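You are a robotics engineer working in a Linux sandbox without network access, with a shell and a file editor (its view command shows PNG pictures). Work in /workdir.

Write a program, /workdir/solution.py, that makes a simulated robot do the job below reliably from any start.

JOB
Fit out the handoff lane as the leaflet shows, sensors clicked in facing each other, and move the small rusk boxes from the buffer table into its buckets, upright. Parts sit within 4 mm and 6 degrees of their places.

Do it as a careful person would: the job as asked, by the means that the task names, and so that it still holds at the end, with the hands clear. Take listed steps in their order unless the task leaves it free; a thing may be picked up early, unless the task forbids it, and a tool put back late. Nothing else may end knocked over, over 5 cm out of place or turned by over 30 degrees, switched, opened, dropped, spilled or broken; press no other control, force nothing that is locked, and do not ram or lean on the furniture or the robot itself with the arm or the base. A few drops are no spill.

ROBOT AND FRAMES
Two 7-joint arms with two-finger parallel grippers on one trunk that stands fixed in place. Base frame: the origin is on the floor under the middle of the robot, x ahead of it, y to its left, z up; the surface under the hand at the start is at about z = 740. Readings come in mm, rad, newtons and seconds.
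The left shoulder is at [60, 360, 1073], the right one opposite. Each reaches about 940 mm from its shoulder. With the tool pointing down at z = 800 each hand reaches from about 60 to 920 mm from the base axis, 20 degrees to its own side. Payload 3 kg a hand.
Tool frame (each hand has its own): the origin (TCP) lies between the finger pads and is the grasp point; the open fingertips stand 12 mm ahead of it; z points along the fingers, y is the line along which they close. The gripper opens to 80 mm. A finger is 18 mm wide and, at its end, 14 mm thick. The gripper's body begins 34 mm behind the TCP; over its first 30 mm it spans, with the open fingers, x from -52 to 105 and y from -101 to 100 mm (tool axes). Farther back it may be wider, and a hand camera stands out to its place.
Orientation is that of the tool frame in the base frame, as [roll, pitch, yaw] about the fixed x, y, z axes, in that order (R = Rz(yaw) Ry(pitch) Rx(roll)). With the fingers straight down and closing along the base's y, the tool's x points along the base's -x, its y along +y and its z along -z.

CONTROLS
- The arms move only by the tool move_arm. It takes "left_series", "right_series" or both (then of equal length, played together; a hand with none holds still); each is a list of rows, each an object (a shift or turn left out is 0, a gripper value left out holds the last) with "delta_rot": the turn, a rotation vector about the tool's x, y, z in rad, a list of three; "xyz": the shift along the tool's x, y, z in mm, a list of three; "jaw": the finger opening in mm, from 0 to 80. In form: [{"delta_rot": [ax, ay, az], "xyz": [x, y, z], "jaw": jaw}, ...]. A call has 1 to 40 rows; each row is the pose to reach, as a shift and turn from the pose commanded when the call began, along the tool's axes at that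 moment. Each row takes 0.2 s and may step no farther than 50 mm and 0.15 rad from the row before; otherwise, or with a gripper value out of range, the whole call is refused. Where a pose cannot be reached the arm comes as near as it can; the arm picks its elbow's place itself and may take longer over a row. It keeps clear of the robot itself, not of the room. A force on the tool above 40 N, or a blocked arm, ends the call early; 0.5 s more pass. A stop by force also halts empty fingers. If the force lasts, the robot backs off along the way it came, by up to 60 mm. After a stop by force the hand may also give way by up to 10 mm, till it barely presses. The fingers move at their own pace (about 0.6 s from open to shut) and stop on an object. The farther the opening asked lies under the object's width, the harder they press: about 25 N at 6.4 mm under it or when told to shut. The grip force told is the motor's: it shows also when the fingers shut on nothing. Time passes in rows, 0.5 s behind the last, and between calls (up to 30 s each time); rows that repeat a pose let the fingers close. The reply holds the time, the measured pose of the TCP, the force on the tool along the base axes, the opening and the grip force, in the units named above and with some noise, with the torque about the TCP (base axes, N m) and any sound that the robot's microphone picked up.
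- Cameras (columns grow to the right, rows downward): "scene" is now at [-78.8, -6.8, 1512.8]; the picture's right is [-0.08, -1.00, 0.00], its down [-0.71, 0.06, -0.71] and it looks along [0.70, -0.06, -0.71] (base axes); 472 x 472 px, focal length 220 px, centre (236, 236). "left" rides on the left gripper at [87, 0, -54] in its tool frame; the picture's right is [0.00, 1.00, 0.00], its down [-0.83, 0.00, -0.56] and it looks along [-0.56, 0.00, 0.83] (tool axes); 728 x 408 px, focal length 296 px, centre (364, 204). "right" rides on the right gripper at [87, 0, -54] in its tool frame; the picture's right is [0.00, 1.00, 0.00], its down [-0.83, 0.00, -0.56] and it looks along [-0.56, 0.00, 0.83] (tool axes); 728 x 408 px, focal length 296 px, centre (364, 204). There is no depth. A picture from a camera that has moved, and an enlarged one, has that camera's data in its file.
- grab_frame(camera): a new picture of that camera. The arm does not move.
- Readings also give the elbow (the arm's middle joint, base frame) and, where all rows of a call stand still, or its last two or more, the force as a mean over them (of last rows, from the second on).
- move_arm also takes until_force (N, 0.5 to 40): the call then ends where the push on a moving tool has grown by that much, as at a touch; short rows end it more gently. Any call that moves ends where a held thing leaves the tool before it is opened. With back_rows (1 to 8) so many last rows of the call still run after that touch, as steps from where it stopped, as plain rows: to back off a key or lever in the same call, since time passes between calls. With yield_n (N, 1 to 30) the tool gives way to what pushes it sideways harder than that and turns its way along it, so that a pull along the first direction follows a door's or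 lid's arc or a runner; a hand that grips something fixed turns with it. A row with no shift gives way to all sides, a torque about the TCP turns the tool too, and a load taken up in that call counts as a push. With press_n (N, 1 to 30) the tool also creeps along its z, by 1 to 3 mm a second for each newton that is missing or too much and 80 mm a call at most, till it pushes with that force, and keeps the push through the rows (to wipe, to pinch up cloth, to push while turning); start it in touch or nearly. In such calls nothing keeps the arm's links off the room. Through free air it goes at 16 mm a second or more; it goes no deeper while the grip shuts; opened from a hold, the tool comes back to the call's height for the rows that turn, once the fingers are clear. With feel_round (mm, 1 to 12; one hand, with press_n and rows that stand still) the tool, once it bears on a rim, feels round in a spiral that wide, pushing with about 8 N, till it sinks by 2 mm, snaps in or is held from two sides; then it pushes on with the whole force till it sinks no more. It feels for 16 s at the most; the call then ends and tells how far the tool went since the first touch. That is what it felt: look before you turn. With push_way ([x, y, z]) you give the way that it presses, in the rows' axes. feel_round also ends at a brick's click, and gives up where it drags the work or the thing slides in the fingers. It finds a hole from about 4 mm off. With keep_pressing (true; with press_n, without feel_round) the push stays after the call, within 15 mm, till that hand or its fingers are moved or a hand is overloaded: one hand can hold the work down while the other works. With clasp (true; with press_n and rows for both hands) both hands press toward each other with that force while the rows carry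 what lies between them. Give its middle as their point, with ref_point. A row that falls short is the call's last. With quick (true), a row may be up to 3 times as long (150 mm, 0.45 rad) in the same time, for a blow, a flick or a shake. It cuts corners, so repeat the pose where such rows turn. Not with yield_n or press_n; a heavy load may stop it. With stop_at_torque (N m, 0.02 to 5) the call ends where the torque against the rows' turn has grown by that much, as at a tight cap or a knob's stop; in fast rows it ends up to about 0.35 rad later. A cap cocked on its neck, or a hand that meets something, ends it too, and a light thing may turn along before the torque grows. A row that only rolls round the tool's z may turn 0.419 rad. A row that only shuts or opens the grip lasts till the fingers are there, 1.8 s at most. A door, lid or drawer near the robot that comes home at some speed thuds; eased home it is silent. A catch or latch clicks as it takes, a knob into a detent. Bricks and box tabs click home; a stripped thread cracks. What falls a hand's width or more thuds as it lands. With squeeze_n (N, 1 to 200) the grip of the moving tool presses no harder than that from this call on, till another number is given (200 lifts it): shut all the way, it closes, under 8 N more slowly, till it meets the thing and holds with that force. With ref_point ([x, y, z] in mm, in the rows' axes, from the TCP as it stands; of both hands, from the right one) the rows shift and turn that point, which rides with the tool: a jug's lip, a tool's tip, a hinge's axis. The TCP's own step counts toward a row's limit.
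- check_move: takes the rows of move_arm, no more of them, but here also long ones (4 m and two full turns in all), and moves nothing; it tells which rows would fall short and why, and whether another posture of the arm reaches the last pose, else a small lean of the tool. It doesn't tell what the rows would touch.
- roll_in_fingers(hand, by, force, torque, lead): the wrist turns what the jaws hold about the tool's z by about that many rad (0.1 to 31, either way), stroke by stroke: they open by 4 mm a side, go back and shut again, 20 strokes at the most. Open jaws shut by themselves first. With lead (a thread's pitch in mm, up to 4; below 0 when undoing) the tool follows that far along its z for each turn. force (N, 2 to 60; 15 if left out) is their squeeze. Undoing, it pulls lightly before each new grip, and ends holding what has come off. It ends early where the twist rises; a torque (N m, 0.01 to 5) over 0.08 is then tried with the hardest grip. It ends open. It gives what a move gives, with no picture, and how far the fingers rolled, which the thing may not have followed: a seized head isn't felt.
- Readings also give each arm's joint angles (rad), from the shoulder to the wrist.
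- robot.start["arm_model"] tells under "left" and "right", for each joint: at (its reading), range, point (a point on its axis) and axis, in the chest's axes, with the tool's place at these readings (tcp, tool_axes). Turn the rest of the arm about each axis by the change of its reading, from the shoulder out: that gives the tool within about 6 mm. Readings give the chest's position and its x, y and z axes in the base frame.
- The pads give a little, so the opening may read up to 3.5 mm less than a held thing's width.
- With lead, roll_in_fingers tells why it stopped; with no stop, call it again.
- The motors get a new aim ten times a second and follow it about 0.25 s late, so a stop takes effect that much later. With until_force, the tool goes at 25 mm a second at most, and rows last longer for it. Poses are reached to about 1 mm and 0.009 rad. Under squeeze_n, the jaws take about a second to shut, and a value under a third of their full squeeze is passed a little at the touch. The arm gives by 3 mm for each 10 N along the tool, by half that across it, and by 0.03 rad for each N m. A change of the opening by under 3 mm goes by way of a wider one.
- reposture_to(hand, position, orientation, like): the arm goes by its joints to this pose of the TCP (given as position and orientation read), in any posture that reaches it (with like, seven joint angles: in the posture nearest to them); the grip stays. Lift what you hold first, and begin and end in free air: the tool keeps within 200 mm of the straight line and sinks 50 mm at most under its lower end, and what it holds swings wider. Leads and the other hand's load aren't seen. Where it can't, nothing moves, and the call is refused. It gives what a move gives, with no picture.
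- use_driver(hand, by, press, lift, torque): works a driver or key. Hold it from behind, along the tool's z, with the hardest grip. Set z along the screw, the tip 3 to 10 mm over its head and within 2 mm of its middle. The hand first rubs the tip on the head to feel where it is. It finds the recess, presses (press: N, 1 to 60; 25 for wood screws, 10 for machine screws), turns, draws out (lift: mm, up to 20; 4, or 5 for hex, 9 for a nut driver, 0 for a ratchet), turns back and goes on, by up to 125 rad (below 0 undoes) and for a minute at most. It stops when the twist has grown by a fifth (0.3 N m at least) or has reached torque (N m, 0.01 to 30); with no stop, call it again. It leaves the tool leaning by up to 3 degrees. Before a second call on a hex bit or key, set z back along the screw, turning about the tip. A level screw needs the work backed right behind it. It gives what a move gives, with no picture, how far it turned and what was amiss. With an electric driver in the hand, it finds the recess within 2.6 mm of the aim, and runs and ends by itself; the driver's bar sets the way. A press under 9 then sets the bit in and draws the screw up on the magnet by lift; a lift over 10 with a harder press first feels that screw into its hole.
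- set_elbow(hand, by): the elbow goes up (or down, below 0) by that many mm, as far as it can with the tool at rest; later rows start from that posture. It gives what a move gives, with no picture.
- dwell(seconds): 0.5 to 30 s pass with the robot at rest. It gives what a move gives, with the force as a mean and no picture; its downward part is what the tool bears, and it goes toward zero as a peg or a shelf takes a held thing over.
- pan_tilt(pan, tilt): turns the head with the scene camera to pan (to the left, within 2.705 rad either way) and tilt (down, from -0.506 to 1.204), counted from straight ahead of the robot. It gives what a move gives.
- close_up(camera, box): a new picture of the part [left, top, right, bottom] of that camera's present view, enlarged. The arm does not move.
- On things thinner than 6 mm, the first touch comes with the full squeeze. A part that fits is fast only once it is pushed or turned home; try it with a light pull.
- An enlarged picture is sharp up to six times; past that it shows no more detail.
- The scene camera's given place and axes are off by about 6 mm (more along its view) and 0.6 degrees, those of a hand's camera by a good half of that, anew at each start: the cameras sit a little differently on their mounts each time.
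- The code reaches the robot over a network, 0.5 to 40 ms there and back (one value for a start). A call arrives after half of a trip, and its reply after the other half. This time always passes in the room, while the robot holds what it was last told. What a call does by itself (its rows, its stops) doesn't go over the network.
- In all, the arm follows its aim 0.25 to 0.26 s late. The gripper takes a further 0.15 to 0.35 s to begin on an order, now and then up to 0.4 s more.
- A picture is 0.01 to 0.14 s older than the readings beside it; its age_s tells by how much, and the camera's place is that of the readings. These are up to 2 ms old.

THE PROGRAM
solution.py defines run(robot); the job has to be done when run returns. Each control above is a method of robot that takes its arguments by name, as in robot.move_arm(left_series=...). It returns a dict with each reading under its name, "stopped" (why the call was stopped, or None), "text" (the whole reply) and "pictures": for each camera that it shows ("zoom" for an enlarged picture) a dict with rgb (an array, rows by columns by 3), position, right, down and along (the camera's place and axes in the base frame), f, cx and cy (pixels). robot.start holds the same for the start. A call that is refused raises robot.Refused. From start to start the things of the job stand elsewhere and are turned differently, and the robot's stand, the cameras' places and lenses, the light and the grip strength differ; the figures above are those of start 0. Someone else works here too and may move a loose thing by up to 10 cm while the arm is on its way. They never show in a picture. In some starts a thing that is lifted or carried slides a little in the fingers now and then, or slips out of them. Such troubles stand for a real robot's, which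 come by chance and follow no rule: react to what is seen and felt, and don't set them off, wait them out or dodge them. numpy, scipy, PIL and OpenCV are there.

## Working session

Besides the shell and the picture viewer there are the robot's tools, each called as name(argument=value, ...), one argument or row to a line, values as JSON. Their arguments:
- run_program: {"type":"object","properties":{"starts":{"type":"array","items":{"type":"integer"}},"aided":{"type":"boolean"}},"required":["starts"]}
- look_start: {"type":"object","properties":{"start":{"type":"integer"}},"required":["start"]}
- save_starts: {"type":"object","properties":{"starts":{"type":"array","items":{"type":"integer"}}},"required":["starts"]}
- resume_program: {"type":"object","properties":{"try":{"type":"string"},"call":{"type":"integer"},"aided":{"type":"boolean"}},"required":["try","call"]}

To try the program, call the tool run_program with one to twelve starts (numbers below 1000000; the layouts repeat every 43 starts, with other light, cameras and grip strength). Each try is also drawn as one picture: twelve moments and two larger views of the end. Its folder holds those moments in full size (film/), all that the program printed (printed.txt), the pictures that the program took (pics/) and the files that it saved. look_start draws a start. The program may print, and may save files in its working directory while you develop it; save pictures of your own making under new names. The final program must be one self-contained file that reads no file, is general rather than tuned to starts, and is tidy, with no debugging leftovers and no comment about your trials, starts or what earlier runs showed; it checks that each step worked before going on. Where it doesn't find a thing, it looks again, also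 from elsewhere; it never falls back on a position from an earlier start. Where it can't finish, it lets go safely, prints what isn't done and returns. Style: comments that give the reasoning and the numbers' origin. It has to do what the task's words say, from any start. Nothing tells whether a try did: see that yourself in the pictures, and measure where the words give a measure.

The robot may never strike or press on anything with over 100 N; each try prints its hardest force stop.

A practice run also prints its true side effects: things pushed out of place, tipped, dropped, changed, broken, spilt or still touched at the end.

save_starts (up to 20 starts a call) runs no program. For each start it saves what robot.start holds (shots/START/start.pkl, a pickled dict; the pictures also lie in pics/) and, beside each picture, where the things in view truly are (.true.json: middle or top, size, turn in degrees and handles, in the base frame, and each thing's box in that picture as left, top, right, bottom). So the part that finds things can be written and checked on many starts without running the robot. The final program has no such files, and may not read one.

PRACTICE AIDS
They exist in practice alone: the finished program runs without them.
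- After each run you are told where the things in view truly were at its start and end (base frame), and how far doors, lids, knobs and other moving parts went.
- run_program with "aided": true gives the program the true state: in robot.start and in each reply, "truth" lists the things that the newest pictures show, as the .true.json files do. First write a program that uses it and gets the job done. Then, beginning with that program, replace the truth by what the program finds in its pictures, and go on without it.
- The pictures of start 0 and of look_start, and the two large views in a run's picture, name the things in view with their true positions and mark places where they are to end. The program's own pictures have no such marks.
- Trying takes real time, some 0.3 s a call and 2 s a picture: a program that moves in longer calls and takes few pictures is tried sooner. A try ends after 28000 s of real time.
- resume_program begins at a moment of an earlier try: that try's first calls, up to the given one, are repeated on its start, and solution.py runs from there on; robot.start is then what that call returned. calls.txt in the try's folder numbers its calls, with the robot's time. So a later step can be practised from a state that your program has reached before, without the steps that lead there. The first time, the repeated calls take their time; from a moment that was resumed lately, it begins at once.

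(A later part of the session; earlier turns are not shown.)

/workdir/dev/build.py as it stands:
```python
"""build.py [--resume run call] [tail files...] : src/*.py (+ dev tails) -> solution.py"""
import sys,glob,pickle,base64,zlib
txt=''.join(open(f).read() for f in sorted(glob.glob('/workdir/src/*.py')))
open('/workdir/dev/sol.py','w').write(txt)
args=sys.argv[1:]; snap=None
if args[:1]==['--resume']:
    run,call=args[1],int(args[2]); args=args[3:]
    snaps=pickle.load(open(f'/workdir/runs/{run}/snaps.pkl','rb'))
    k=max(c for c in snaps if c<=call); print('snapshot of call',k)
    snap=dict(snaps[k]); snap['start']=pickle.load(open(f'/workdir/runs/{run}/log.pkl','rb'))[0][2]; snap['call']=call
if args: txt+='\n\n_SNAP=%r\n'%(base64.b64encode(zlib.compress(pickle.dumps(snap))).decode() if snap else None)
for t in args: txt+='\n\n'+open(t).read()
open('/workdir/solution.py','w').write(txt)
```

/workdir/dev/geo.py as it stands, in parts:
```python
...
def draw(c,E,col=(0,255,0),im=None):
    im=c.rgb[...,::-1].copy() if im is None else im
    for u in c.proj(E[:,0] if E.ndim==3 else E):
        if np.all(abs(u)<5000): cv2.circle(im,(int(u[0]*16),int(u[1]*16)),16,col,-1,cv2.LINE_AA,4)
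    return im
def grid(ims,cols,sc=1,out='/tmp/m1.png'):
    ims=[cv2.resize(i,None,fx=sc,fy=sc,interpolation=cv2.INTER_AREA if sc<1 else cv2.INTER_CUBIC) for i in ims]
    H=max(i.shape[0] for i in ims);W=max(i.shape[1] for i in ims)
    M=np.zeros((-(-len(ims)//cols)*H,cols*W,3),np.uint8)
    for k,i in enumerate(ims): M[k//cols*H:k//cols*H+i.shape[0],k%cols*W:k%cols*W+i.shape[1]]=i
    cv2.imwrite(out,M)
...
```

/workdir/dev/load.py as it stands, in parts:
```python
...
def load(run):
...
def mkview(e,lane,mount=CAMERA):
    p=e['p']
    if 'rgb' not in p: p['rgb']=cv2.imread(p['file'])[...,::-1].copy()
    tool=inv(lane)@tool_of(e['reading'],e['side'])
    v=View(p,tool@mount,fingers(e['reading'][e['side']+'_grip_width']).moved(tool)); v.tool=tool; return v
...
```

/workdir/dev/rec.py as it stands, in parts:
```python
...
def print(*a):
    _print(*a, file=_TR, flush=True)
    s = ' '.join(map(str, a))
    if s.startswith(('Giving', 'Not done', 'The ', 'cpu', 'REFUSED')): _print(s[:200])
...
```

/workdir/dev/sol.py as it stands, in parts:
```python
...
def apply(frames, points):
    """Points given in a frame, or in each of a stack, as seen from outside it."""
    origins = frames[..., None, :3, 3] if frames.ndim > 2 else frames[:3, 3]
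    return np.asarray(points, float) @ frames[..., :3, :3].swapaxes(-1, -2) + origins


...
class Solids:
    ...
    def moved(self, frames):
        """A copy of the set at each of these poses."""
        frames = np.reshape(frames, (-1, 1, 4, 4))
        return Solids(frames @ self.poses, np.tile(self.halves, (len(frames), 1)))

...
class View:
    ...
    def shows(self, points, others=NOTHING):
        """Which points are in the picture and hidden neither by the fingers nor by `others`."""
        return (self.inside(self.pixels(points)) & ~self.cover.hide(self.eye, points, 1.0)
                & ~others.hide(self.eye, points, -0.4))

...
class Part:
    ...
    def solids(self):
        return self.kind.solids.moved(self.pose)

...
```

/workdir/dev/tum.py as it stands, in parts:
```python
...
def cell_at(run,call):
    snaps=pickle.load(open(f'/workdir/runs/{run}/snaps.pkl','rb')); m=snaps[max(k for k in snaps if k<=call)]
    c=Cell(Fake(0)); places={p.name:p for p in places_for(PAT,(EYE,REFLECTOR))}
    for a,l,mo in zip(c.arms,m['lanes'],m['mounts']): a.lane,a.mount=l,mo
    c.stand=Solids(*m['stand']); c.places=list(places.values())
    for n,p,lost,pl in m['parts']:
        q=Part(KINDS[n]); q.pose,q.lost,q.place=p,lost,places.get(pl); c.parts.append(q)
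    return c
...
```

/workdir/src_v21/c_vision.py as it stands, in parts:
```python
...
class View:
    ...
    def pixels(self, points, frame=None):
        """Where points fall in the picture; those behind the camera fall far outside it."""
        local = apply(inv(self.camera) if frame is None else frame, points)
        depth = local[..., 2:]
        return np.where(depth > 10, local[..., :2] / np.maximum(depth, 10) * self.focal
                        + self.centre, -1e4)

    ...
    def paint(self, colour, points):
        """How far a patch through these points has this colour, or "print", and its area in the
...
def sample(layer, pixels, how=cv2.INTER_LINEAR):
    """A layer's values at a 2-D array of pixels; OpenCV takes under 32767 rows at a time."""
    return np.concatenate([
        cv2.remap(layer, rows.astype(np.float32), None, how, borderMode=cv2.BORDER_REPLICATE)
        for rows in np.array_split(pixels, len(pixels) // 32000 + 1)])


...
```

```bash
cd /workdir && cut -c1-250 runs/034_start474/trace.txt | grep -v " fit " | head -60
```

```text
[538] prepared; lane [ 664.86   99.80] lost ['yellow box']
[538] ?? search 211 189 ['yellow box']
     [560] examined yellow box  [ 212.00  189.00  759.00] [ 1.00  0.09  0.00]
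    [560] ?? yellow box at [ 212.00  189.00  759.00] up [ 1.00  0.09  0.00]
[560] == right box of row 4 left yellow box from [ 174.00  185.00  759.00] to [ 174.00  285.00  759.00] cost 6.9 w 0 lean 23 [-15.00 -31.00  31.00]
     [565] {'until_force': 5.0} err [  0.40   0.90  18.84] F [ 1.00 -0.10  0.50] jaw 0.1 ['stopped in row 27 (left hand): touch'] 
     [566] {'press_n': 7.5} err [  0.49  -1.00 -25.50] F [ 1.10 -3.70  7.20] jaw 0.1  
     [567] {'until_force': 20.0} err [-0.90  1.40 -4.90] F [ 0.10  0.50 -0.30] jaw 0.1  
[567] ?? search 212 189 ['yellow box']
     [580] ELBOW raise_elbow left [ 0.59  0.54 -0.52  1.56  0.26  1.02  0.31] -> [ 0.42  0.50 -0.32  1.57  0.13  1.00  0.38] moved [ 0.00  0.00  0.10] 
     [584] examined yellow box  [ 213.00  219.00  764.00] [ 0.97  0.25  0.00]
    [584] ?? yellow box at [ 213.00  219.00  764.00] up [ 0.97  0.25  0.00]
[584] == right box of row 4 left yellow box from [ 177.00  210.00  764.00] to [ 177.00  310.00  764.00] cost 5.2 w 0 lean 23 [35.00 -4.00 36.00]
     [589] {'until_force': 5.0} err [  0.50   0.20  18.24] F [ 0.00 -0.70  0.60] jaw 0.0 ['stopped in row 23 (left hand): touch'] 
     [590] {'press_n': 7.5} err [ -0.41  -0.10 -23.50] F [-0.10  0.40  0.10] jaw 0.0  
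     [591] {'until_force': 20.0} err [ 0.30  0.20 -0.30] F [-0.70 -0.20 -1.20] jaw 0.0  
[591] ?? search 213 219 ['yellow box']
     [607] examined yellow box  [ 221.00  262.00  759.00] [ 0.92  0.40  0.00]
    [607] ?? yellow box at [ 221.00  262.00  759.00] up [ 0.92  0.40  0.00]
[607] == right box of row 4 left yellow box from [ 186.00  247.00  759.00] to aside cost 3.1 w 53 lean 19 [  0.00  10.00  61.00]
     [612] {'until_force': 5.0} err [-0.14 -0.32  1.92] F [-0.90  0.10 -0.30] jaw 65.1  
     [613] {'squeeze_n': 18.0} err [ 0.10 -0.10  0.10] F [-0.30 -0.30  3.00] jaw 50.8  
     [614] {'until_force': 15.0} err [ 0.90 -0.10 -0.90] F [-0.80  0.50 -0.80] jaw 48.8  z 778.7
No spare spot reached: the yellow box has slipped out
[616] ?? search -196 105 ['yellow box']
     [620] ELBOW raise_elbow left [-0.32  0.20  0.52  2.08  0.23  1.40  0.51] -> [-0.32  0.20  0.52  2.08  0.23  1.40  0.51] moved [ 0.00  0.00  0.00] 
     [623] ELBOW raise_elbow left [-0.22 -0.35  0.62  2.63  0.28  0.91  0.07] -> [ 0.10 -0.30  0.29  2.63  0.14  0.89  0.18] moved [ 0.10  0.20 -0.10] 
     [633] examined yellow box  [-271.00  160.00  760.00] [-0.97  0.25 -0.00]
    [633] ?? yellow box at [-271.00  160.00  760.00] up [-0.97  0.25 -0.00]
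[633] == right box of row 4 right yellow box from [-235.00  150.00  760.00] to [-252.00   70.00  760.00] cost 10.6 w 48 lean 7 [  0.00   6.00  19.00]
     [638] {'until_force': 5.0} err [-0.24 -1.65  1.99] F [-0.80  0.10  0.00] jaw 72.2  
     [639] {'squeeze_n': 18.0} err [ 0.00  0.00  0.10] F [-1.10  0.30  0.00] jaw 47.0  
     [640] {'until_force': 15.0} err [ 0.40  0.30 -0.50] F [ 0.20  0.50 -0.30] jaw 47.0  z 779.5
     [646] trim 2 [ 0.03  0.12 -0.03] [-2.72  2.90  3.38]
     [647] {'until_force': 10.0} err [-1.00 -0.00  1.77] F [ 0.60 -0.20  0.00] jaw 47.0  z 760.8
     [649] {'until_force': 15.0} err [-0.10 -0.10 -0.50] F [ 0.20  0.00  0.10] jaw 70.9  
[652] == right box of row 4 right yellow box from [-253.00   69.00  760.00] to [-290.00   70.00  740.00] cost 7.2 w 48 lean 45 [  0.00   6.00  56.00]
     [656] {'until_force': 5.0} err [-0.83  0.83 -0.47] F [ 0.40 -0.10  0.20] jaw 69.9  
     [657] {'squeeze_n': 18.0} err [ 0.10  0.00  0.20] F [ 0.10  0.50 -0.30] jaw 47.2  
     [658] {'until_force': 15.0} err [ 0.80 -0.50  0.80] F [ 0.70 -0.20 -0.10] jaw 47.2  z 780.9
     [663] trim 0 [-0.42 -0.51 -1.67] [ 1.88 -2.85 -2.39]
     [664] {'until_force': 10.0} err [-0.10  0.10  1.73] F [-0.20 -0.80 -0.70] jaw 47.2  z 740.7
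     [666] {'until_force': 15.0} err [-0.12 -0.12 -0.70] F [-0.40  0.50  0.00] jaw 71.6  
[669] == right box of row 4 right yellow box from [-291.00   70.00  740.00] to [-117.00  -42.00  791.00] cost 0.5 w 40 lean 8 [  0.00   0.00  65.00]
     [670] ELBOW raise_elbow right [-0.08  0.93  1.02  2.03  0.04  0.56 -1.67] -> [ 0.44  0.60  0.47  1.98  0.81  0.75 -2.16] moved [ 0.60  0.60  0.10] 
     [674] {'until_force': 5.0} err [ 0.08  0.01 -0.46] F [-0.50 -0.50 -1.30] jaw 63.7  
     [675] {'squeeze_n': 18.0} err [ 0.10  0.00 -0.50] F [-0.30 -0.00 -1.00] jaw 39.1  
     [676] {'until_force': 15.0} err [-0.50 -0.60  1.00] F [ 0.10 -0.30 -0.10] jaw 39.1  z 760.9
Setback: the yellow box has slipped out
[677] ?? search -291 69 ['yellow box']
     [683] ELBOW raise_elbow right [ 1.58  0.34 -0.53  1.92  0.33  0.95  1.35] -> [ 1.58  0.34 -0.53  1.92  0.33  0.95  1.35] moved [ 0.10  0.00  0.00] 
     [692] ELBOW raise_elbow right [ 1.52  0.51 -0.50  1.87  0.44  0.86  1.33] -> [ 1.36  0.47 -0.32  1.88  0.33  0.84  1.40] moved [-0.10  0.20  0.10] 
     [694] examined yellow box  [-286.00   86.00  778.00] [-0.00  0.00  1.00]
    [694] ?? yellow box at [-286.00   86.00  778.00] up [-0.00  0.00  1.00]
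[694] == right box of row 4 right yellow box from [-286.00   86.00  740.00] to [-117.00  -42.00  791.00] cost 1.5 w 40 lean 15 [-10.00   0.00  69.00]
     [698] {'until_force': 5.0} err [-0.14  0.49  0.55] F [ 0.20 -0.80  0.70] jaw 63.7  
     [699] {'squeeze_n': 18.0} err [-0.30 -0.10  0.10] F [-0.30  0.20  1.30] jaw 39.2  
     [700] {'until_force': 15.0} err [ 0.70  0.30 -0.10] F [ 0.30 -0.90 -0.10] jaw 39.2  z 759.8
     [707] trim 3 [ 0.04  0.46 -0.92] [ 1.91  2.23  2.73]
     [708] {'until_force': 10.0} err [-0.19 -0.80  1.68] F [-0.10 -0.20  2.00] jaw 39.2  z 791.7
```

```bash
cd /workdir && python dev/build.py --resume 024_start180 393 dev/rec.py dev/x4.py
```

```text
snapshot of call 393
```

resume_program(
  try="024_start180",
  call=393,
)

```text
start 180: the program ran to its end; ended at 1595 s after 410 calls; force stops 0; side effects: none; picture: runs/035_start180/film.png
truly, at the start (base frame, mm): lane bucket middle [446.0, -212.0, 756.0], turned -42.0 degrees; lane bucket middle [608.0, -210.0, 756.0], turned 100.0 degrees; lane bucket middle [715.0, -168.0, 756.0], turned -82.0 degrees; lane bucket middle [823.0, -234.0, 756.0], turned -66.0 degrees; guide rail middle [463.0, -375.0, 750.0], turned 94.0 degrees; guide rail middle [732.0, -391.0, 750.0], turned -175.0 degrees; small rusk box middle [771.0, 295.0, 817.0], turned 10.0 degrees; small rusk box middle [550.0, 382.0, 817.0], turned -13.0 degrees; small rusk box middle [617.0, 401.0, 817.0], turned -95.0 degrees; small rusk box middle [620.0, 222.0, 817.0], turned -84.0 degrees; small rusk box middle [785.0, 364.0, 817.0], turned -88.0 degrees; small rusk box middle [722.0, 221.0, 817.0], turned -93.0 degrees; small rusk box middle [619.0, 341.0, 817.0], turned -92.0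 degrees; small rusk box middle [694.0, 293.0, 817.0], turned -18.0 degrees; small rusk box middle [554.0, 303.0, 817.0], turned -90.0 degrees; small rusk box middle [701.0, 363.0, 817.0], turned 91.0 degrees
truly, at the end (base frame, mm): lane bucket middle [782.0, 0.0, 796.0], turned 90.0 degrees; lane bucket middle [548.0, 0.0, 796.0], turned 90.0 degrees; lane bucket middle [626.0, 1.0, 796.0], turned -90.0 degrees; lane bucket middle [704.0, 0.0, 796.0], turned 90.0 degrees; guide rail middle [665.0, 87.0, 824.0], turned -90.0 degrees; guide rail middle [665.0, -87.0, 824.0], turned 90.0 degrees; small rusk box middle [703.0, -41.0, 828.0], turned 90.0 degrees; small rusk box middle [548.0, -1.0, 828.0], turned -90.0 degrees; small rusk box middle [549.0, -41.0, 828.0], turned -90.0 degrees; small rusk box middle [781.0, -41.0, 828.0], turned 90.0 degrees; small rusk box middle [625.0, 0.0, 828.0], turned -90.0 degrees; small rusk box middle [704.0, 41.0, 828.0], turned -90.0 degrees; small rusk box middle [703.0, 0.0, 828.0], turned -90.0 degrees; small rusk box middle [626.0, -41.0, 828.0], turned -90.0 degrees; small rusk box middle [548.0, 41.0, 828.0], turned 90.0 degrees; small rusk box middle [626.0, 42.0, 828.0], turned 90.0 degrees
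The lane is fitted out and filled.
cpu 92 wall 677
```

```bash
cd /workdir && cut -c1-220 $(ls -d runs/*_start180 | tail -1)/trace.txt | grep -v -E " fit |trim|ELBOW" | head -50
```

```text
[393] prepared; lane [ 665.01    0.12] lost ['eye']
[393] ?? search -36 7 ['eye']
     [408] examined eye  [-36.00   6.00 801.00] [-0.05 -1.00  0.01]
    [408] ?? eye at [-36.00   6.00 801.00] up [-0.05 -1.00  0.01]
[408] == eye right eye from [-35.00  41.00 801.00] to [-43.00  27.00 801.00] cost 6.7 w 0 lean 0 [ 24.00   0.00  35.00]
     [413] {'until_force': 5.0} err [  1.10   0.40  15.86] F [-0.30  0.80 -0.10] jaw 0.0 ['stopped in row 7 (right hand): touch'] 
     [414] {'press_n': 7.5} err [ 0.21  1.45  0.00] F [ 1.10  2.70  5.40] jaw 0.0  
     [415] {'until_force': 20.0} err [-1.20 -1.30 -3.70] F [-0.90  0.10  0.50] jaw 0.0  
[415] ?? search -36 6 ['eye']
     [432] examined eye  [-45.00  -7.00 801.00] [-0.06 -1.00  0.05]
    [432] ?? eye at [-45.00  -7.00 801.00] up [-0.06 -1.00  0.05]
[432] == eye left eye from [-43.00  27.00 800.00] to [-345.00  -85.00  750.00] cost 19.7 w 57 lean 5 [ 11.00   0.00  28.00]
     [438] {'until_force': 5.0} err [ 0.22  0.49  0.38] F [ 0.10 -1.20  0.10] jaw 67.2  
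     [439] {'squeeze_n': 200} err [-0.10  0.10  0.00] F [ 0.20  0.90  0.20] jaw 56.1  
     [440] {'until_force': 15.0} err [-0.20 -0.10 -0.10] F [ 0.30 -0.20  0.00] jaw 56.1  z 819.7
     [447] {'until_force': 10.0} err [ 0.20 -0.50  2.47] F [-0.40  1.00  5.30] jaw 56.1  z 751.4
     [449] {'until_force': 15.0} err [-0.03  0.13 -2.70] F [ 0.90 -0.00 -0.50] jaw 74.5  
Setback: the eye is not where it was let go
[452] ?? search -370 -61 ['eye']
     [469] examined eye  [-370.00  -61.00  751.00] [-0.72  0.69  0.02]
    [469] ?? eye at [-370.00  -61.00  751.00] up [-0.72  0.69  0.02]
[469] == eye right eye from [-345.00  -85.00  750.00] to [-117.00  122.00  807.00] cost 7.5 w 30 lean 37 [ 13.00   0.00  51.00]
     [473] {'until_force': 5.0} err [ 0.79  0.11 -0.36] F [ 0.80 -0.40 -0.60] jaw 43.6  
     [474] {'squeeze_n': 200} err [ 0.10  0.00 -0.10] F [-0.20 -0.20  0.00] jaw 29.4  
Setback: the eye has slipped out
[475] ?? search -370 -61 ['eye']
     [476] {} err [  -0.10   -0.30 -114.30] F [-0.60 -0.10 -0.30] jaw 0.2 ['stopped in row 1 (right hand): the held thing left the tool; the commanded pose is now the measured one'] 
Setback: the right arm fell short (stopped in row 1 (right hand): the held thing left the tool; the commanded pose is now the measured one)
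[476] ?? search -370 -61 ['eye']
     [494] examined eye  [-369.00  -61.00  750.00] [-0.71  0.70  0.01]
    [494] ?? eye at [-369.00  -61.00  750.00] up [-0.71  0.70  0.01]
[494] == eye right eye from [-344.00  -86.00  750.00] to [-117.00  122.00  807.00] cost 8.6 w 30 lean 44 [ 10.00   0.00  43.00]
     [498] {'until_force': 5.0} err [-0.18  0.74 -1.88] F [ 0.10  0.20  0.50] jaw 41.3  
     [499] {'squeeze_n': 200} err [ 0.10  0.10  0.20] F [-0.50 -0.30  0.60] jaw 29.6  
     [500] {'until_force': 15.0} err [ 0.10 -0.90  0.20] F [ 0.20  0.10  0.70] jaw 29.6  z 770.3
     [507] {'until_force': 10.0} err [-0.40 -0.40  1.58] F [-4.40  0.10  0.60] jaw 29.6 ['heard: snap', 'stopped in row 9 (right hand): touch'] z 807.6
     [508] {'press_n': 10} err [ 0.00  0.00  0.00] F [-4.50  1.70  8.70] jaw 29.6  z 807.6
     [509] {'until_force': 3} err [-0.00  0.10 -8.90] F [-3.30 -0.90  0.10] jaw 29.6 ['stopped in row 8 (right hand): touch'] z 807.7
     [511] {'until_force': 15.0} err [-0.43 -0.70 -0.50] F [-0.20 -0.40  0.30] jaw 53.4  
[514] == reflector right reflector from [ 142.00 -396.00  748.00] to [-397.00  -87.00  748.00] cost 20.0 w 36 lean 14 [-10.00   0.00  32.00]
     [519] {'until_force': 5.0} err [ 1.12  0.46  0.21] F [-0.40  0.60 -0.40] jaw 46.0  
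     [520] {'squeeze_n': 200} err [-0.60  0.10 -0.10] F [ 0.30  0.30  0.90] jaw 35.6  
     [521] {'until_force': 15.0} err [ 0.10 -1.50  0.10] F [-0.50 -0.40 -0.40] jaw 35.6  z 768.4
     [528] {'until_force': 10.0} err [-0.40  0.10  2.60] F [ 0.60  0.90  1.00] jaw 35.6 ['stopped in row 7 (right hand): touch'] z 749.3
     [530] {'until_force': 15.0} err [-0.87  0.27 -0.60] F [ 0.50 -0.20  0.10] jaw 47.1  
[533] == reflector right reflector from [-397.00  -87.00  749.00] to [-117.00 -122.00  807.00] cost 8.5 w 36 lean 37 [-10.00   0.00  57.00]
     [537] {'until_force': 5.0} err [-0.76  1.26 -0.57] F [ 0.90 -0.60 -0.30] jaw 46.0  
     [538] {'squeeze_n': 200} err [-0.10  0.10  0.00] F [-0.20  0.20  0.00] jaw 35.3  
     [539] {'until_force': 15.0} err [ 0.40 -1.50 -0.70] F [-0.70  0.40  0.40] jaw 35.3  z 768.1
     [545] {'until_force': 10.0} err [-0.10 -0.80  1.84] F [ 1.10 -2.00 -3.20] jaw 35.3 ['heard: snap', 'stopped in row 9 (right hand): touch'] z 807.8
```

```bash
cd /workdir && for r in 030_start176 031_start219 031_start480; do grep -B9 -A1 "eye is not in" runs/$r/trace.txt | cut -c1-170; echo; done; for r in runs/03[01]_*; do grep -E "== (eye|reflector)|fit hand (eye|refl)" $r/trace.txt | cut -c1-140 | awk -v r=$r '{print}' | sed -E 's/.*(w [0-9]+ lean [0-9]+ .*)/\1/; s/.*fit hand ([a-z]+) ev ([0-9.]+).*/\1 \2/' | tr '\n' ' ' | tr -s ' '; echo; done
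```

```text
     [225] {'until_force': 15.0} err [-0.30  0.95 -0.10] F [-0.30  0.00 -0.10] jaw 39.5  
     [228] fit      rail ev 0.74 [ 0.15  0.44  0.06] [-0.71  3.40  1.08]
[228] == eye right eye from [ 165.00 -380.00  745.00] to [-117.00  122.00  807.00] cost 2.9 w 22 lean 15 [  1.00   0.00  51.00]
     [230] fit      eye ev 0.75 [ 0.27  0.57 -0.16] [-0.16 -0.39 -2.86]
     [232] {'until_force': 5.0} err [-0.26  0.12  0.42] F [ 0.30 -0.80  0.40] jaw 45.5  
     [233] {'squeeze_n': 200} err [ 0.10 -0.00  0.20] F [ 0.60 -0.10  0.70] jaw 21.7  
     [234] {'until_force': 15.0} err [-0.30 -0.10 -1.50] F [-0.10 -0.90 -1.10] jaw 21.7  z 763.5
     [238] fit hand eye ev 0.20 [ 0.14  1.06 -0.45] [ -1.16 -15.93   1.45]
     [238] fit hand eye ev 0.04 [-0.08  1.07 -0.56] [-0.33  2.50 -0.04]
Setback: the eye is not in the fingers as it was
     [241] {'until_force': 5.0} err [  1.30   0.20  14.89] F [-0.10  0.60  0.20] jaw 21.7 ['stopped in row 29 (right hand): touch'] z 739.9

     [186] {'until_force': 15.0} err [ 0.10  0.58 -0.70] F [ 0.40 -0.40  0.00] jaw 35.6  
     [189] fit      rail ev 0.80 [ 0.20 -0.04  0.02] [-0.13 -2.79  3.41]
[189] == eye right eye from [ 166.00 -379.00  745.00] to [-117.00  122.00  807.00] cost 2.9 w 22 lean 15 [  1.00   0.00  51.00]
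     [193] fit      eye ev 0.81 [-0.78 -0.75 -0.07] [-0.50 -0.12 -3.54]
     [195] {'until_force': 5.0} err [-0.56  0.32  0.61] F [-0.10  0.10  0.90] jaw 45.7  
     [196] {'squeeze_n': 200} err [ 0.00  0.00  0.10] F [ 0.40 -0.30  0.60] jaw 22.0  
     [197] {'until_force': 15.0} err [ 1.00  0.30 -1.80] F [ 0.20 -0.10  0.00] jaw 22.0  z 763.3
     [201] fit hand eye ev 0.32 [-0.10  0.60 -0.20] [-5.91 -9.69  4.76]
     [201] fit hand eye ev 0.17 [-0.19  0.63 -0.30] [-5.36 -2.07  4.38]
Setback: the eye is not in the fingers as it was
     [204] {'until_force': 5.0} err [ 0.80 -0.70 15.00] F [ 0.30  1.00  0.30] jaw 22.0 ['stopped in row 28 (right hand): touch'] z 740.0

     [208] {'until_force': 15.0} err [ 0.20  1.03  0.70] F [ 0.60 -0.40  0.20] jaw 39.4  
     [211] fit      rail ev 0.77 [ 0.38 -0.28 -0.39] [ 0.11  1.39  1.42]
[211] == eye right eye from [  72.00 -518.00  740.00] to [-117.00  122.00  807.00] cost 3.4 w 22 lean 15 [  1.00   0.00  51.00]
     [213] fit      eye ev 0.73 [ 0.10  0.26 -0.31] [ 0.45 -0.63 -0.24]
     [215] {'until_force': 5.0} err [-1.60  0.65 -0.50] F [-0.20 -0.20  0.10] jaw 45.6  
     [216] {'squeeze_n': 200} err [-0.40  0.30  0.50] F [-0.90  0.00 -0.30] jaw 22.1  
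     [217] {'until_force': 15.0} err [ 0.50 -0.00 -0.20] F [-0.30 -0.70 -1.30] jaw 22.1  z 760.0
     [221] fit hand eye ev 0.02 [ 0.04  1.93 -0.97] [-7.31 27.81 12.08]
     [221] fit hand eye ev 0.01 [-0.27  1.59 -0.60] [-12.92   3.20  11.72]
Setback: the eye is not in the fingers as it was
     [224] {'until_force': 5.0} err [-0.30 -0.30 14.68] F [ 0.20  0.10 -0.20] jaw 21.9 ['stopped in row 28 (right hand): touch'] z 739.7

w 22 lean 15 [ 1.00 0.00 51.00] eye 0.20 eye 0.04 w 30 lean 22 [ 0.00 0.00 43.00] eye 0.80 eye 0.64 w 36 lean 15 [ 0.00 0.00 44.00] reflector 0.65 reflector 0.66 
w 22 lean 52 [ 1.00 -15.00 27.00] eye 0.48 eye 0.43 w 30 lean 7 [ 0.00 0.00 43.00] eye 0.82 eye 0.73 w 15 lean 0 [ 0.00 0.00 49.00] reflector 0.69 reflector 0.74 
w 30 lean 0 [ 0.00 0.00 43.00] eye 0.81 eye 0.73 w 36 lean 8 [ 0.00 0.00 49.00] reflector 0.65 reflector 0.58 
w 22 lean 15 [ 1.00 0.00 51.00] eye 0.32 eye 0.17 w 30 lean 23 [ 0.00 0.00 43.00] eye 0.82 eye 0.72 w 36 lean 15 [ 0.00 0.00 44.00] reflector 0.72 reflector 0.72 
w 30 lean 15 [ 0.00 0.00 43.00] eye 0.86 eye 0.73 w 36 lean 1 [-10.00 0.00 53.00] reflector 0.78 reflector 0.73 w 36 lean 37 [-10.00 0.00 49.00] reflector 0.67 reflector 0.66 
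w 22 lean 38 [ 1.00 -12.00 54.00] eye 0.89 eye 0.82 w 36 lean 15 [ 0.00 0.00 44.00] reflector 0.84 reflector 0.38 
w 30 lean 0 [ 0.00 0.00 43.00] eye 0.83 eye 0.72 w 36 lean 8 [ 0.00 0.00 49.00] reflector 0.85 reflector 0.69 
w 30 lean 7 [ 0.00 0.00 47.00] eye 0.86 eye 0.80 w 36 lean 15 [ 0.00 0.00 57.00] reflector 0.88 reflector 0.81 
w 30 lean 15 [ 0.00 0.00 43.00] eye 0.78 eye 0.66 w 36 lean 2 [-10.00 0.00 53.00] reflector 0.86 reflector 0.85 w 36 lean 38 [-10.00 0.00 44.00] reflector 0.68 reflector 0.56 
w 22 lean 38 [ 1.00 -12.00 54.00] eye 0.88 eye 0.82 w 36 lean 15 [ 0.00 0.00 44.00] reflector 0.29 reflector 0.40 reflector 0.87 reflector 0.83 
w 30 lean 0 [ 0.00 0.00 38.00] eye 0.81 eye 0.77 w 15 lean 7 [ 0.00 0.00 53.00] reflector 0.70 reflector 0.75 
w 30 lean 8 [ 10.00 0.00 51.00] eye 0.81 eye 0.78 w 15 lean 0 [ 0.00 8.00 53.00] reflector 0.74 reflector 0.67 
w 30 lean 0 [ 0.00 0.00 43.00] eye 0.81 eye 0.75 w 36 lean 8 [ 0.00 0.00 38.00] w 36 lean 7 [-4.00 0.00 53.00] reflector 0.89 reflector 0.85 
w 22 lean 15 [ 1.00 0.00 51.00] eye 0.02 eye 0.01 w 30 lean 15 [ 0.00 0.00 47.00] eye 0.81 eye 0.77 w 36 lean 8 [ 0.00 0.00 49.00] reflector 0.76 reflector 0.65 
```

```bash
cd /workdir && sed -n 45,260p src/c_vision.py
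```

```text
        if blur not in self.layers:
            self.layers[blur] = cv2.GaussianBlur(self.rgb, (0, 0), blur) + 25
        return self.layers[blur]

    def colour(self, name):
        """How much each pixel has this colour, from 0 to 1."""
        if name not in self.layers:
            smooth = cv2.GaussianBlur(self.rgb, (0, 0), 0.8) + 2
            hue, saturation, value = cv2.split(cv2.cvtColor(smooth, cv2.COLOR_RGB2HSV))
            if name in HUES:
                middle, width, least = HUES[name]
                off = abs((hue - middle + 180) % 360 - 180)
                share = ramp(off, width + 3, width - 3) * ramp(saturation, least - 0.1, least)
            elif name == "belt":   # bluer than the steel that fills most of the picture
                blueness = np.log(smooth[..., 2] / smooth[..., 0])
                share = (ramp(blueness - np.median(blueness), 0.08, 0.2)
                         * ramp(saturation, 0.55, 0.45))
            elif name == "black":
                share = ramp(value, 75, 50)
            else:
                share = ramp(saturation, 0.45, 0.3) * ramp(value, 35, 55)
            self.layers[name] = share.astype(np.float32)
        return self.layers[name]

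    def paint(self, colour, points):
        """How far a patch through these points has this colour, or "print", and its area in the
        picture, less the blurred border."""
        pixels = self.pixels(points).astype(np.float32)
        if len(pixels) < 9:
            return 0.0, 0.0
        narrow, wide = sorted(cv2.minAreaRect(pixels)[1])
        if colour == "print":   # bold print makes the tones vary by 0.25 to 0.7, plain card by 0.03
            share = 3 * norm(np.log(sample(self.tones(0.6), pixels[None])[0]).std(0))
        else:
            share = sample(self.colour(colour), pixels[None]).mean()
        return share, wide * max(narrow - 2, 0)

    def clear(self):
        """1 where the picture shows the room, 0 where it shows the fingers."""
        if "clear" not in self.layers:
            mask = np.ones(self.rgb.shape[:2], np.float32)
            for corners in self.pixels(self.cover.corners()):
                cv2.fillConvexPoly(mask, cv2.convexHull(corners.astype(np.int32)), 0)
            self.layers["clear"] = cv2.erode(mask, np.ones((9, 9)), borderValue=0)
        return self.layers["clear"]

    def edginess(self, points, directions):
        """How well edges through these points and along these directions show, up to 1."""
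        if "edges" not in self.layers:
            self.layers["edges"] = edge_field(self.tones(0.6), 1.3) * self.clear()[..., None]
        pixels = self.pixels(points)
        u, v = np.moveaxis(unit(self.pixels(points + directions) - pixels), -1, 0)
        field = sample(self.layers["edges"], pixels)
        return np.maximum(field[..., 0] * (v * v - u * u) - field[..., 1] * 2 * u * v, 0)

    def segments(self, channel):
        """The straight edges in one colour channel, as the lines of sight to their two ends."""
        grey = np.log(self.tones(0.6)[..., channel])
        grey = cv2.normalize(grey, None, 0, 255, cv2.NORM_MINMAX, cv2.CV_8U)
        ends = cv2.createLineSegmentDetector().detect(grey)[0].reshape(-1, 2, 2)
        long = norm(ends[:, 0] - ends[:, 1], axis=1) > 10
        ends = ends[long & sample(self.clear(), ends).any(1)]
        rays = np.dstack([(ends - self.centre) / self.focal, np.ones(ends.shape[:2])])
        return rays @ self.camera[:3, :3].T


def sample(layer, pixels, how=cv2.INTER_LINEAR):
    """A layer's values at a 2-D array of pixels; OpenCV takes under 32767 rows at a time."""
    return np.concatenate([
        cv2.remap(layer, rows.astype(np.float32), None, how, borderMode=cv2.BORDER_REPLICATE)
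        for rows in np.array_split(pixels, len(pixels) // 32000 + 1)])


def edge_field(tones, blur):
    """The edges in a picture as vectors of twice their normal's angle, so that texture averages
    to nothing. All that are clearly steeper than the grain (0.015 a pixel) have length 1."""
    gx, gy = (cv2.Sobel(np.log(tones + 1), -1, *order, scale=1 / 8) for order in ((1, 0), (0, 1)))
    along, skew, power = (cv2.GaussianBlur(layer.mean(2), (0, 0), blur)
                          for layer in (gx * gx - gy * gy, 2 * gx * gy, gx * gx + gy * gy))
    return np.dstack([along, skew]) / (power[..., None] + 0.015 ** 2)


def rectangles(views, area, height, size, colour, cell=2.0, count=12):
    """Likely places of a level rectangle at this height, best first, as (score, pose).

    Every view is laid onto that plane, where only edges that really lie in it coincide.
    """
    margin = max(size) / 2 + 4 * cell
    xs, ys = (np.arange(area[k] - margin, area[k + 1] + margin, cell / 2) for k in (0, 2))
    plane = np.dstack([*np.meshgrid(xs, ys), np.full((len(ys), len(xs)), height)])
    total = np.zeros(plane.shape[:2] + (4,), np.float32)
    for view in views:
        pixels = view.pixels(plane)
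        layers = np.dstack([edge_field(sample(view.tones(0.6), pixels), 1.2),
                            sample(view.colour(colour), pixels), np.ones(plane.shape[:2])])
        total += layers * sample(view.clear(), pixels)[..., None]
    maps = (total[..., :3] / np.maximum(total[..., 3:], 1))[::2, ::2]

    long, short = (max(2, round(side / cell)) for side in size)
    half = int(norm(maps.shape[:2]) / 2)
    middle = (np.array(maps.shape[1::-1]) - 1) / 2
    found = []
    for angle in np.linspace(0, np.pi, int(np.clip(1.5 * max(long, short), 24, 90)), False):
        turn = pose(turn=Z * angle)[:2, :2]
        warp = np.c_[turn, middle - turn @ (half, half)]
        turned = cv2.warpAffine(maps, warp, (2 * half, 2 * half),
                                flags=cv2.INTER_LINEAR | cv2.WARP_INVERSE_MAP)
        across = turned[..., :2] @ np.float32([np.cos(2 * angle), np.sin(2 * angle)])
        ends, flanks = cv2.blur(across, (1, short | 1)), cv2.blur(-across, (long | 1, 1))
        sides = [np.roll(layer, way * round(side / cell / 2), axis) for way in (1, -1)
                 for layer, side, axis in ((ends, size[0], 1), (flanks, size[1], 0))]
        filled = cv2.blur(turned[..., 2], (long | 1, short | 1))
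        score = (sum(sides) + np.minimum.reduce(sides)) / 5 * np.minimum(filled / 0.6, 1)
        for row, col in np.argwhere((score > 0.2) & (score == cv2.dilate(score, np.ones((7, 7))))):
            x, y = warp @ (col, row, 1) * cell + (xs[0], ys[0])
            if within((x, y), area):
                found.append((float(score[row, col]), x, y, angle))
    best = []
    for score, x, y, angle in sorted(found, reverse=True):
        if len(best) < count and all(norm(at[:2, 3] - (x, y)) > min(size) / 2 for _, at in best):
            best.append((score, pose((x, y, height), Z * angle)))
    return best


def strange_edges(views, known, count=400):
    """Straight edges over the bench that belong to nothing known, as pairs of ends, best first.

    Any two segments in two views span an edge; the other views tell which of these are real.
    Every colour here stands out against steel in the red or the blue channel.
    """
    edges = []
    for channel in (0, 2):
        seen = [(view.eye, view.segments(channel)) for view in views]
        for (eye, rays), (other_eye, other_rays) in itertools.permutations(seen, 2):
            normals, other_normals = (unit(np.cross(r[:, 0], r[:, 1])) for r in (rays, other_rays))
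            i, j = np.nonzero(abs(normals @ other_normals.T) < 0.99)   # flatter cuts are unsure
            planes = other_normals[j, None]
            depths = dot(other_eye - eye, planes) / dot(rays[i], planes)
            ends = eye + rays[i] * depths[..., None]
            # Seen from the other camera, the edge's middle must lie between that segment's ends.
            sides = np.cross(other_rays[j], (ends.mean(1) - other_eye)[:, None])
            edges.append(ends[(dot(sides[:, 0], sides[:, 1]) < 0)
                              & ((ends[..., 2] > BENCH + 3) & (ends[..., 2] < BELT + 170)).all(1)])
    edges = np.vstack(edges)
    along = edges[:, 1] - edges[:, 0]
    points = edges[:, :1] + np.linspace(0.1, 0.9, 8)[:, None] * along[:, None]
    support = np.mean([view.edginess(points, unit(along)[:, None]) for view in views], axis=(0, 2))
    order = np.argsort(-support * np.minimum(norm(along, axis=1), 50) ** 0.25)[:10 * count]
    gaps = POINT.gaps_at(pose(points[order, ::3]), known, 5)
    return edges[order[(gaps.min(1) > -3) & (gaps.max(1) > 4)][:count]]


def tumbled(kind, views, edges, known, count=6):
    """Likely poses of a part that lies any way up, best first; they tell only how its core lies.

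    Each edge is tried as each edge of the core, from either end and rolled in steps of 15
    degrees. The best of those poses are then shaken into better ones.
    """
    halves = kind.core.halves[0]
    outlines = outline(np.c_[-halves, halves].ravel(), max(halves) / 4)
    outward = np.sign(outlines[:, 0]) * (1 - abs(outlines[:, 1]))

    def scores(poses):
        points = apply(poses, outlines[:, 0])
        along = outlines[:, 1] @ poses[:, :3, :3].swapaxes(1, 2)
        inside = apply(poses, CORNERS * halves * 0.6)
        edginess = paint = 0.0
        for view in views:
            eyes = (view.eye - poses[:, None, :3, 3]) @ poses[:, :3, :3]
            facing = ((eyes - outlines[:, 0]) * outward > 0).any(2)
            edginess += (view.edginess(points, along) * facing).sum(1) / (facing.sum(1) + 1)
            paint += sample(view.colour(kind.colour), view.pixels(inside)).mean(1)
        return edginess * paint

    def best(poses, count):
        rated = np.concatenate([scores(poses[k:k + 4000]) for k in range(0, len(poses), 4000)])
        poses = poses[np.argsort(-rated)[:20 * count]]
        return poses[Solids(pose(), halves - 3).gaps_at(poses, known, 1) > -1][:count]

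    edges = np.vstack([edges, edges[:, ::-1]])
    along = edges[:, 1] - edges[:, 0]
    frames = pose(edges[:, 0], np.outer(np.arctan2(along[:, 1], along[:, 0]), Z)) @ pose(
        turn=np.outer(-np.arcsin(unit(along)[:, 2]), Y))
    rolls = pose(turn=np.outer(np.radians(np.arange(0, 360, 15)), X))
    poses = []
    for order in itertools.permutations(range(3)):
        lay = pose(halves[list(order)])
        lay[:3, :3] = np.eye(3)[list(order)]
        lay[:3, :3] *= np.linalg.det(lay)
        share = norm(along, axis=1) / (2 * halves[order[0]])   # an edge often shows only in part
        poses.append((frames[(share > 0.2) & (share < 1.1), None] @ rolls @ lay).reshape(-1, 4, 4))
    poses = best(np.vstack(poses), 200) if sum(map(len, poses)) else []
    random, found = np.random.default_rng(0), []
    levers = norm(halves - np.diag(halves), axis=1)   # of the corners, about each axis
    while len(poses) and len(found) < count:
        near = norm(poses[:, :3, 3] - poses[0, :3, 3], axis=1) < 0.25 * max(halves)
        group, poses = poses[near][:10], poses[~near]
        for shift in (3, 2, 1.5, 1):
            shakes = pose(random.normal(0, shift, (60, 3)),
                          random.normal(0, shift, (60, 3)) / levers)
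            group = best(np.vstack([group, (group[:, None] @ shakes).reshape(-1, 4, 4)]), 10)
        found.append(group[0] @ pose(-kind.middle))
    return found


def crossings(view, pixels, normals, reach, keep=5):
    """The strongest edges that cross each normal within `reach` pixels of its point: their
    offsets along it and their weights, from 0 to 1."""
    step = max(0.5, reach / 30)
    offsets = step * np.arange(-int(reach / step) - 5, int(reach / step) + 6)
    lines = pixels[:, None] + offsets[:, None] * normals[:, None]
    sideways = normals[:, None, ::-1] * (1, -1) * max(1.2, step)
    profile = sum(sample(view.tones(step), lines + k * sideways, cv2.INTER_CUBIC)
                  for k in (-1, 0, 1))
    slope = norm(profile[:, 2:] - profile[:, :-2], axis=2)
    before, here, after = slope[:, :-2], slope[:, 1:-1], slope[:, 2:]
```

```bash
cd /workdir/dev && cat > t18.py <<'E'
from t6 import *
def held(run,call):
    log,E=load(run); c=cell_at(run,call); e=[e for e in E if e['call']==call][0]; a=c.arms[e['side']=='right']
    v=mkview(e,a.lane,a.mount); name,guess,at,ev,cam=list(e['note'].values())[0]
    return c,v,KINDS[name],guess,at
if __name__=='__main__':
  ims=[]
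  for run,call in (('030_start176',238),('031_start219',201),('031_start480',221),('031_start389',None)):
    if call is None: continue
    c,v,k,guess,at=held(run,call)
    pts=apply(guess,k.edges[:,0]); ims.append(draw(v,pts[v.shows(pts,k.solids.moved(guess))],r=1.5)); ims.append(draw(v,np.zeros((0,3))))
  grid(ims,2,0.9)
E
python t18.py
```

```text
(no output)
```

View /tmp/m1.png

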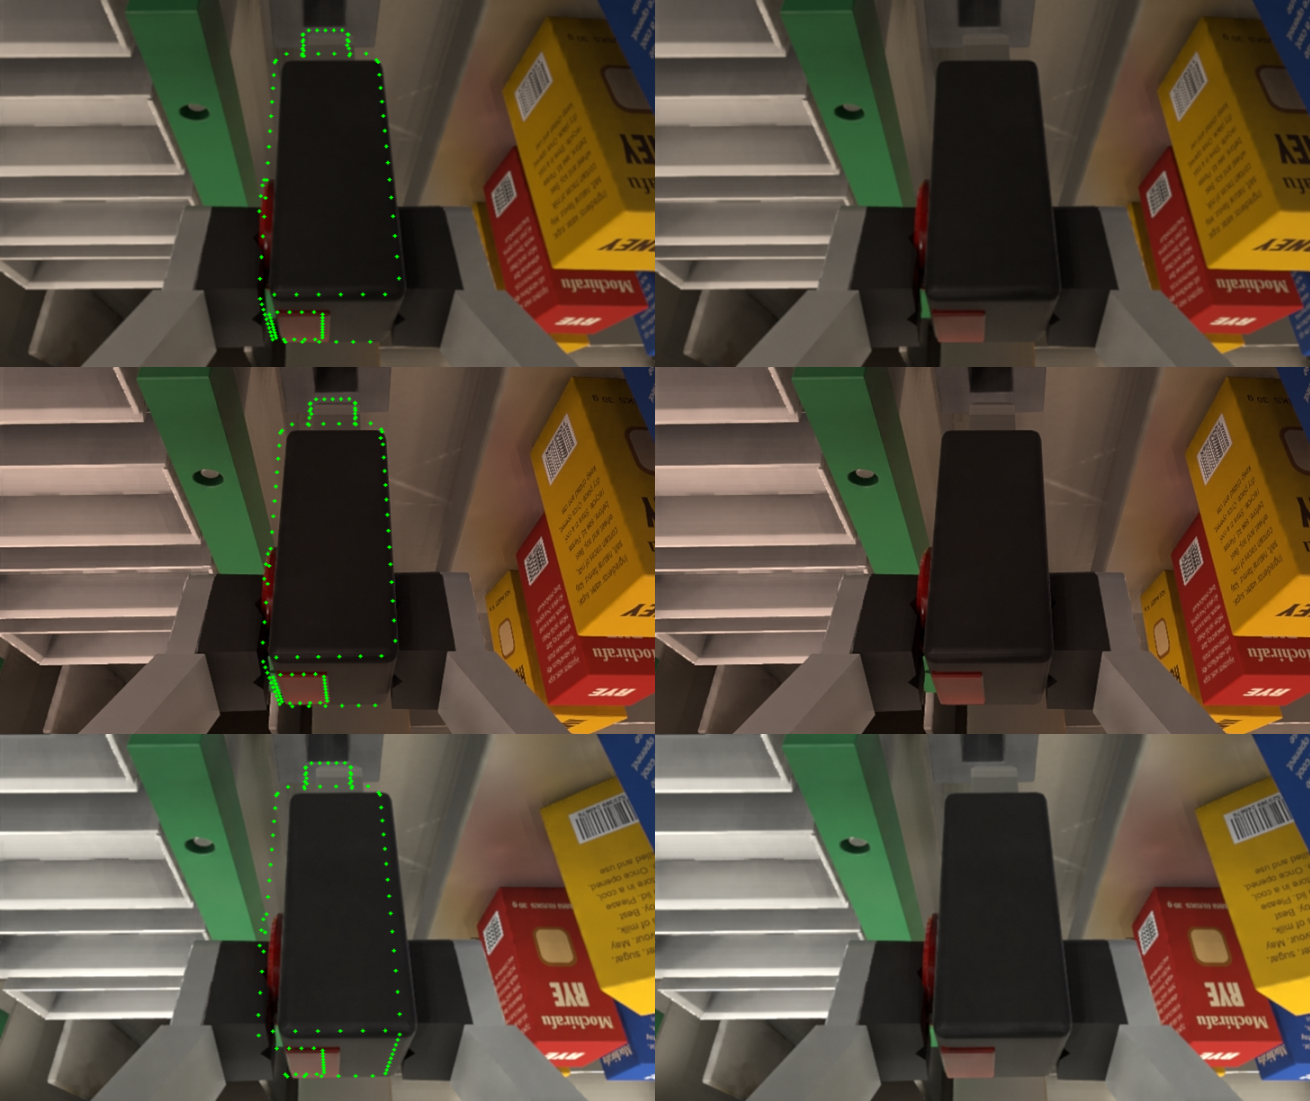

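```bash
cd /workdir && sed -n 1,10p src/c_vision.py; sed -n 260,370p src/c_vision.py; cd dev; cat > t19.py <<'E'
from t18 import *
for run,call in (('030_start176',238),('031_start219',201),('031_start480',221)):
    c,v,k,guess,at=held(run,call)
    for col,patches in k.paint.items():
        for pts in patches:
            P=apply(at,pts); s=v.shows(P,k.solids.moved(at))
            rgb=sample(v.rgb,v.pixels(P[s])[None])[0] if s.any() else np.zeros((1,3),np.float32)
            print(run,col,s.sum(),v.paint(col,P[s]),np.median(rgb,0))
E
python t19.py
```

```text
# ----------------------------------------------------------------------------- vision

# Hue (middle and half width, degrees) and least saturation of the printed colours in a
# balanced picture, wide enough for faces in shade.
HUES = {"red": (2, 14, 0.5), "orange": (22, 11, 0.55), "yellow": (42, 12, 0.6),
        "green": (135, 25, 0.35), "blue": (221, 14, 0.45)}


    before, here, after = slope[:, :-2], slope[:, 1:-1], slope[:, 2:]
    contrast = norm((profile[:, 3:-1] - profile[:, 1:-3]) / profile[:, 2:-2], axis=2)
    weights = contrast ** 2 / (contrast ** 2 + 0.05 ** 2) * ((here >= before) & (here > after))
    curvature = np.minimum(before - 2 * here + after, -1e-6)
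    summits = offsets[2:-2] + step * (before - after) / (2 * curvature)
    best = np.argsort(-weights, axis=1)[:, :keep]
    return np.take_along_axis(summits, best, 1), np.take_along_axis(weights, best, 1)


def align(views, edges, frames, guess, spread):
    """Finds the unknowns that lay a model's edges onto those in the pictures.

    edges: for each view, the samples that it shows
    frames(unknowns): for each view, the model's pose in the camera's frame
    spread: how far each unknown may be from the guess (one standard deviation)
    Returns the unknowns and, for each sample, how well it is borne out (0 to 1).

    Each sample has several candidate edges, so the search is by sampling (cross-entropy),
    which is not caught by print or by the second edge of a thin wall; least squares on the
    edges that it settled on gives the last tenths of a millimetre.
    """
    def project(unknowns, shift=0.0):
        return [view.pixels(samples[:, 0] + shift * samples[:, 1], frame)
                for view, samples, frame in zip(views, edges, frames(unknowns))]

    def agreement(offsets, tolerance):
        misses = ((offsets[..., None] - marks) / tolerance[:, None]).astype(np.float32)
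        return weights / (1 + misses * misses)

    pixels = project(guess)
    normals = [unit(ahead - at)[:, ::-1] * (1, -1)
               for at, ahead in zip(pixels, project(guess, 0.1))]
    nudged = np.array([np.vstack(project(guess + nudge / 100)) for nudge in np.diag(spread)])
    slopes = 100 * dot(nudged - np.vstack(pixels), np.vstack(normals)).T
    # An edge is found to half a pixel, and the models are true to a quarter of a millimetre.
    finest = np.concatenate([np.maximum(0.5, 0.25 * view.focal / apply(frame, samples[:, 0])[:, 2])
                             for view, samples, frame in zip(views, edges, frames(guess))])
    reaches = np.split(2.5 * norm(slopes, axis=1) + 3 * finest, np.cumsum([len(e) for e in edges]))
    marks, weights = map(np.vstack, zip(*(
        crossings(view, at, normal, np.percentile(reach, 80))
        for view, at, normal, reach in zip(views, pixels, normals, reaches))))

    random = np.random.default_rng(0)
    mean, scatter = np.zeros(len(spread)), np.eye(len(spread))
    some = random.permutation(len(slopes))[:400]
    for _ in range(12):
        wobble = np.sqrt(dot(slopes @ scatter, slopes))
        if np.all(wobble < finest):
            break
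        tries = random.multivariate_normal(mean, scatter, 400)
        misses = (((tries @ slopes[some].T)[..., None] - marks[some])
                  / np.hypot(finest, wobble / 3)[some, None]).astype(np.float32)
        scores = (weights[some] / (1 + misses * misses)).max(2).mean(1) - 0.002 * dot(tries, tries)
        best = tries[np.argsort(-scores)[:20]]
        mean, scatter = best.mean(0), 0.25 * scatter + np.cov(best.T)
    for widen in (2, 2, 1.5, 1.5, 1, 1, 1):
        fits = agreement(slopes @ mean, finest * widen)
        chosen = np.take_along_axis(marks, fits.argmax(1)[:, None], 1)[:, 0]
        # Neighbouring samples share their errors, so some ten of them count as one.
        trust = slopes.T * fits.max(1) ** 2 / finest ** 2 / 10
        mean = np.linalg.solve(trust @ slopes + np.eye(len(mean)), trust @ chosen)
    return guess + mean * spread, agreement(slopes @ mean, finest * 1.5).max(1)


# evidence: how well the pose is borne out, from 0 to 1. weight: how much it explains, which
# tells the better one of two readings of the same thing.
Fit = namedtuple("Fit", "pose evidence weight")
PAINTED = 0.6   # the share of its colour that a patch shows at least; the rest is print and marks


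def fit(kind, guess, views, spread, others, pivot=None, scale=1.0):
    """Fits a part to these views.

    `spread` holds the three shifts and three turns by which the guess may be off, along
    and about the axes of `pivot` (if left out: the lane's axes at the part's middle).
    `scale` tells how far the part is squeezed along each of its axes.
    """
    pivot = pose(apply(guess, kind.middle)) if pivot is None else pivot

    def placed(change):
        return pivot @ pose(change[:3], change[3:]) @ inv(pivot) @ guess

    def shown(view, points):
        at = placed(change)
        return view.shows(apply(at, points), others + kind.solids.moved(at))

    change = np.zeros(6)
    for narrowing in (1, 0.25):
        sights = [(view, kind.edges_from(apply(inv(placed(change)), view.eye),
                                         shown(view, kind.edges[:, 0]))) for view in views]
        sights = [(view, edges * scale) for view, edges in sights if len(edges) > 12]
        if not sights:
            return Fit(guess, 0.0, 0.0)
        views, edges = zip(*sights)
        change, agreement = align(
            views, edges, lambda change: [inv(view.camera) @ placed(change) for view in views],
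            change, narrowing * np.array(spread, float))
    paints = []
    for colour, patches in kind.paint.items():
        seen = [view.paint(colour, apply(placed(change), points[shown(view, points)]))
                for view in views for points in patches]
        shares, areas = zip(*seen, (PAINTED, 30))   # a patch that hardly shows has no say
        paints.append(np.average(shares, weights=areas) / PAINTED)
    weight = np.sum(agreement - 0.3) * np.prod(paints)   # chance alone bears an edge out to 0.3
    return Fit(placed(change), agreement.mean() * min(1, *paints), weight)
030_start176 black 79 (np.float32(0.7803779), 44590.5103284996) [26.44 20.98 18.27]
030_start176 red 36 (np.float32(0.5374868), 1231.480920465241) [87.75 58.94 48.08]
030_start176 red 4 (0.0, 0.0) [72.44 17.57 14.7 ]
031_start219 black 84 (np.float32(0.7309843), 41310.90420495346) [30.02 22.6  19.41]
031_start219 red 36 (np.float32(0.97329396), 1276.866417037716) [101.1   58.05  46.76]
031_start219 red 0 (0.0, 0.0) [0. 0. 0.]
031_start480 black 84 (np.float32(0.54128724), 45932.583954683505) [48.88 38.27 34.8 ]
031_start480 red 36 (np.float32(0.0), 900.9243629590565) [116.92  88.46  77.59]
031_start480 red 0 (0.0, 0.0) [0. 0. 0.]
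```

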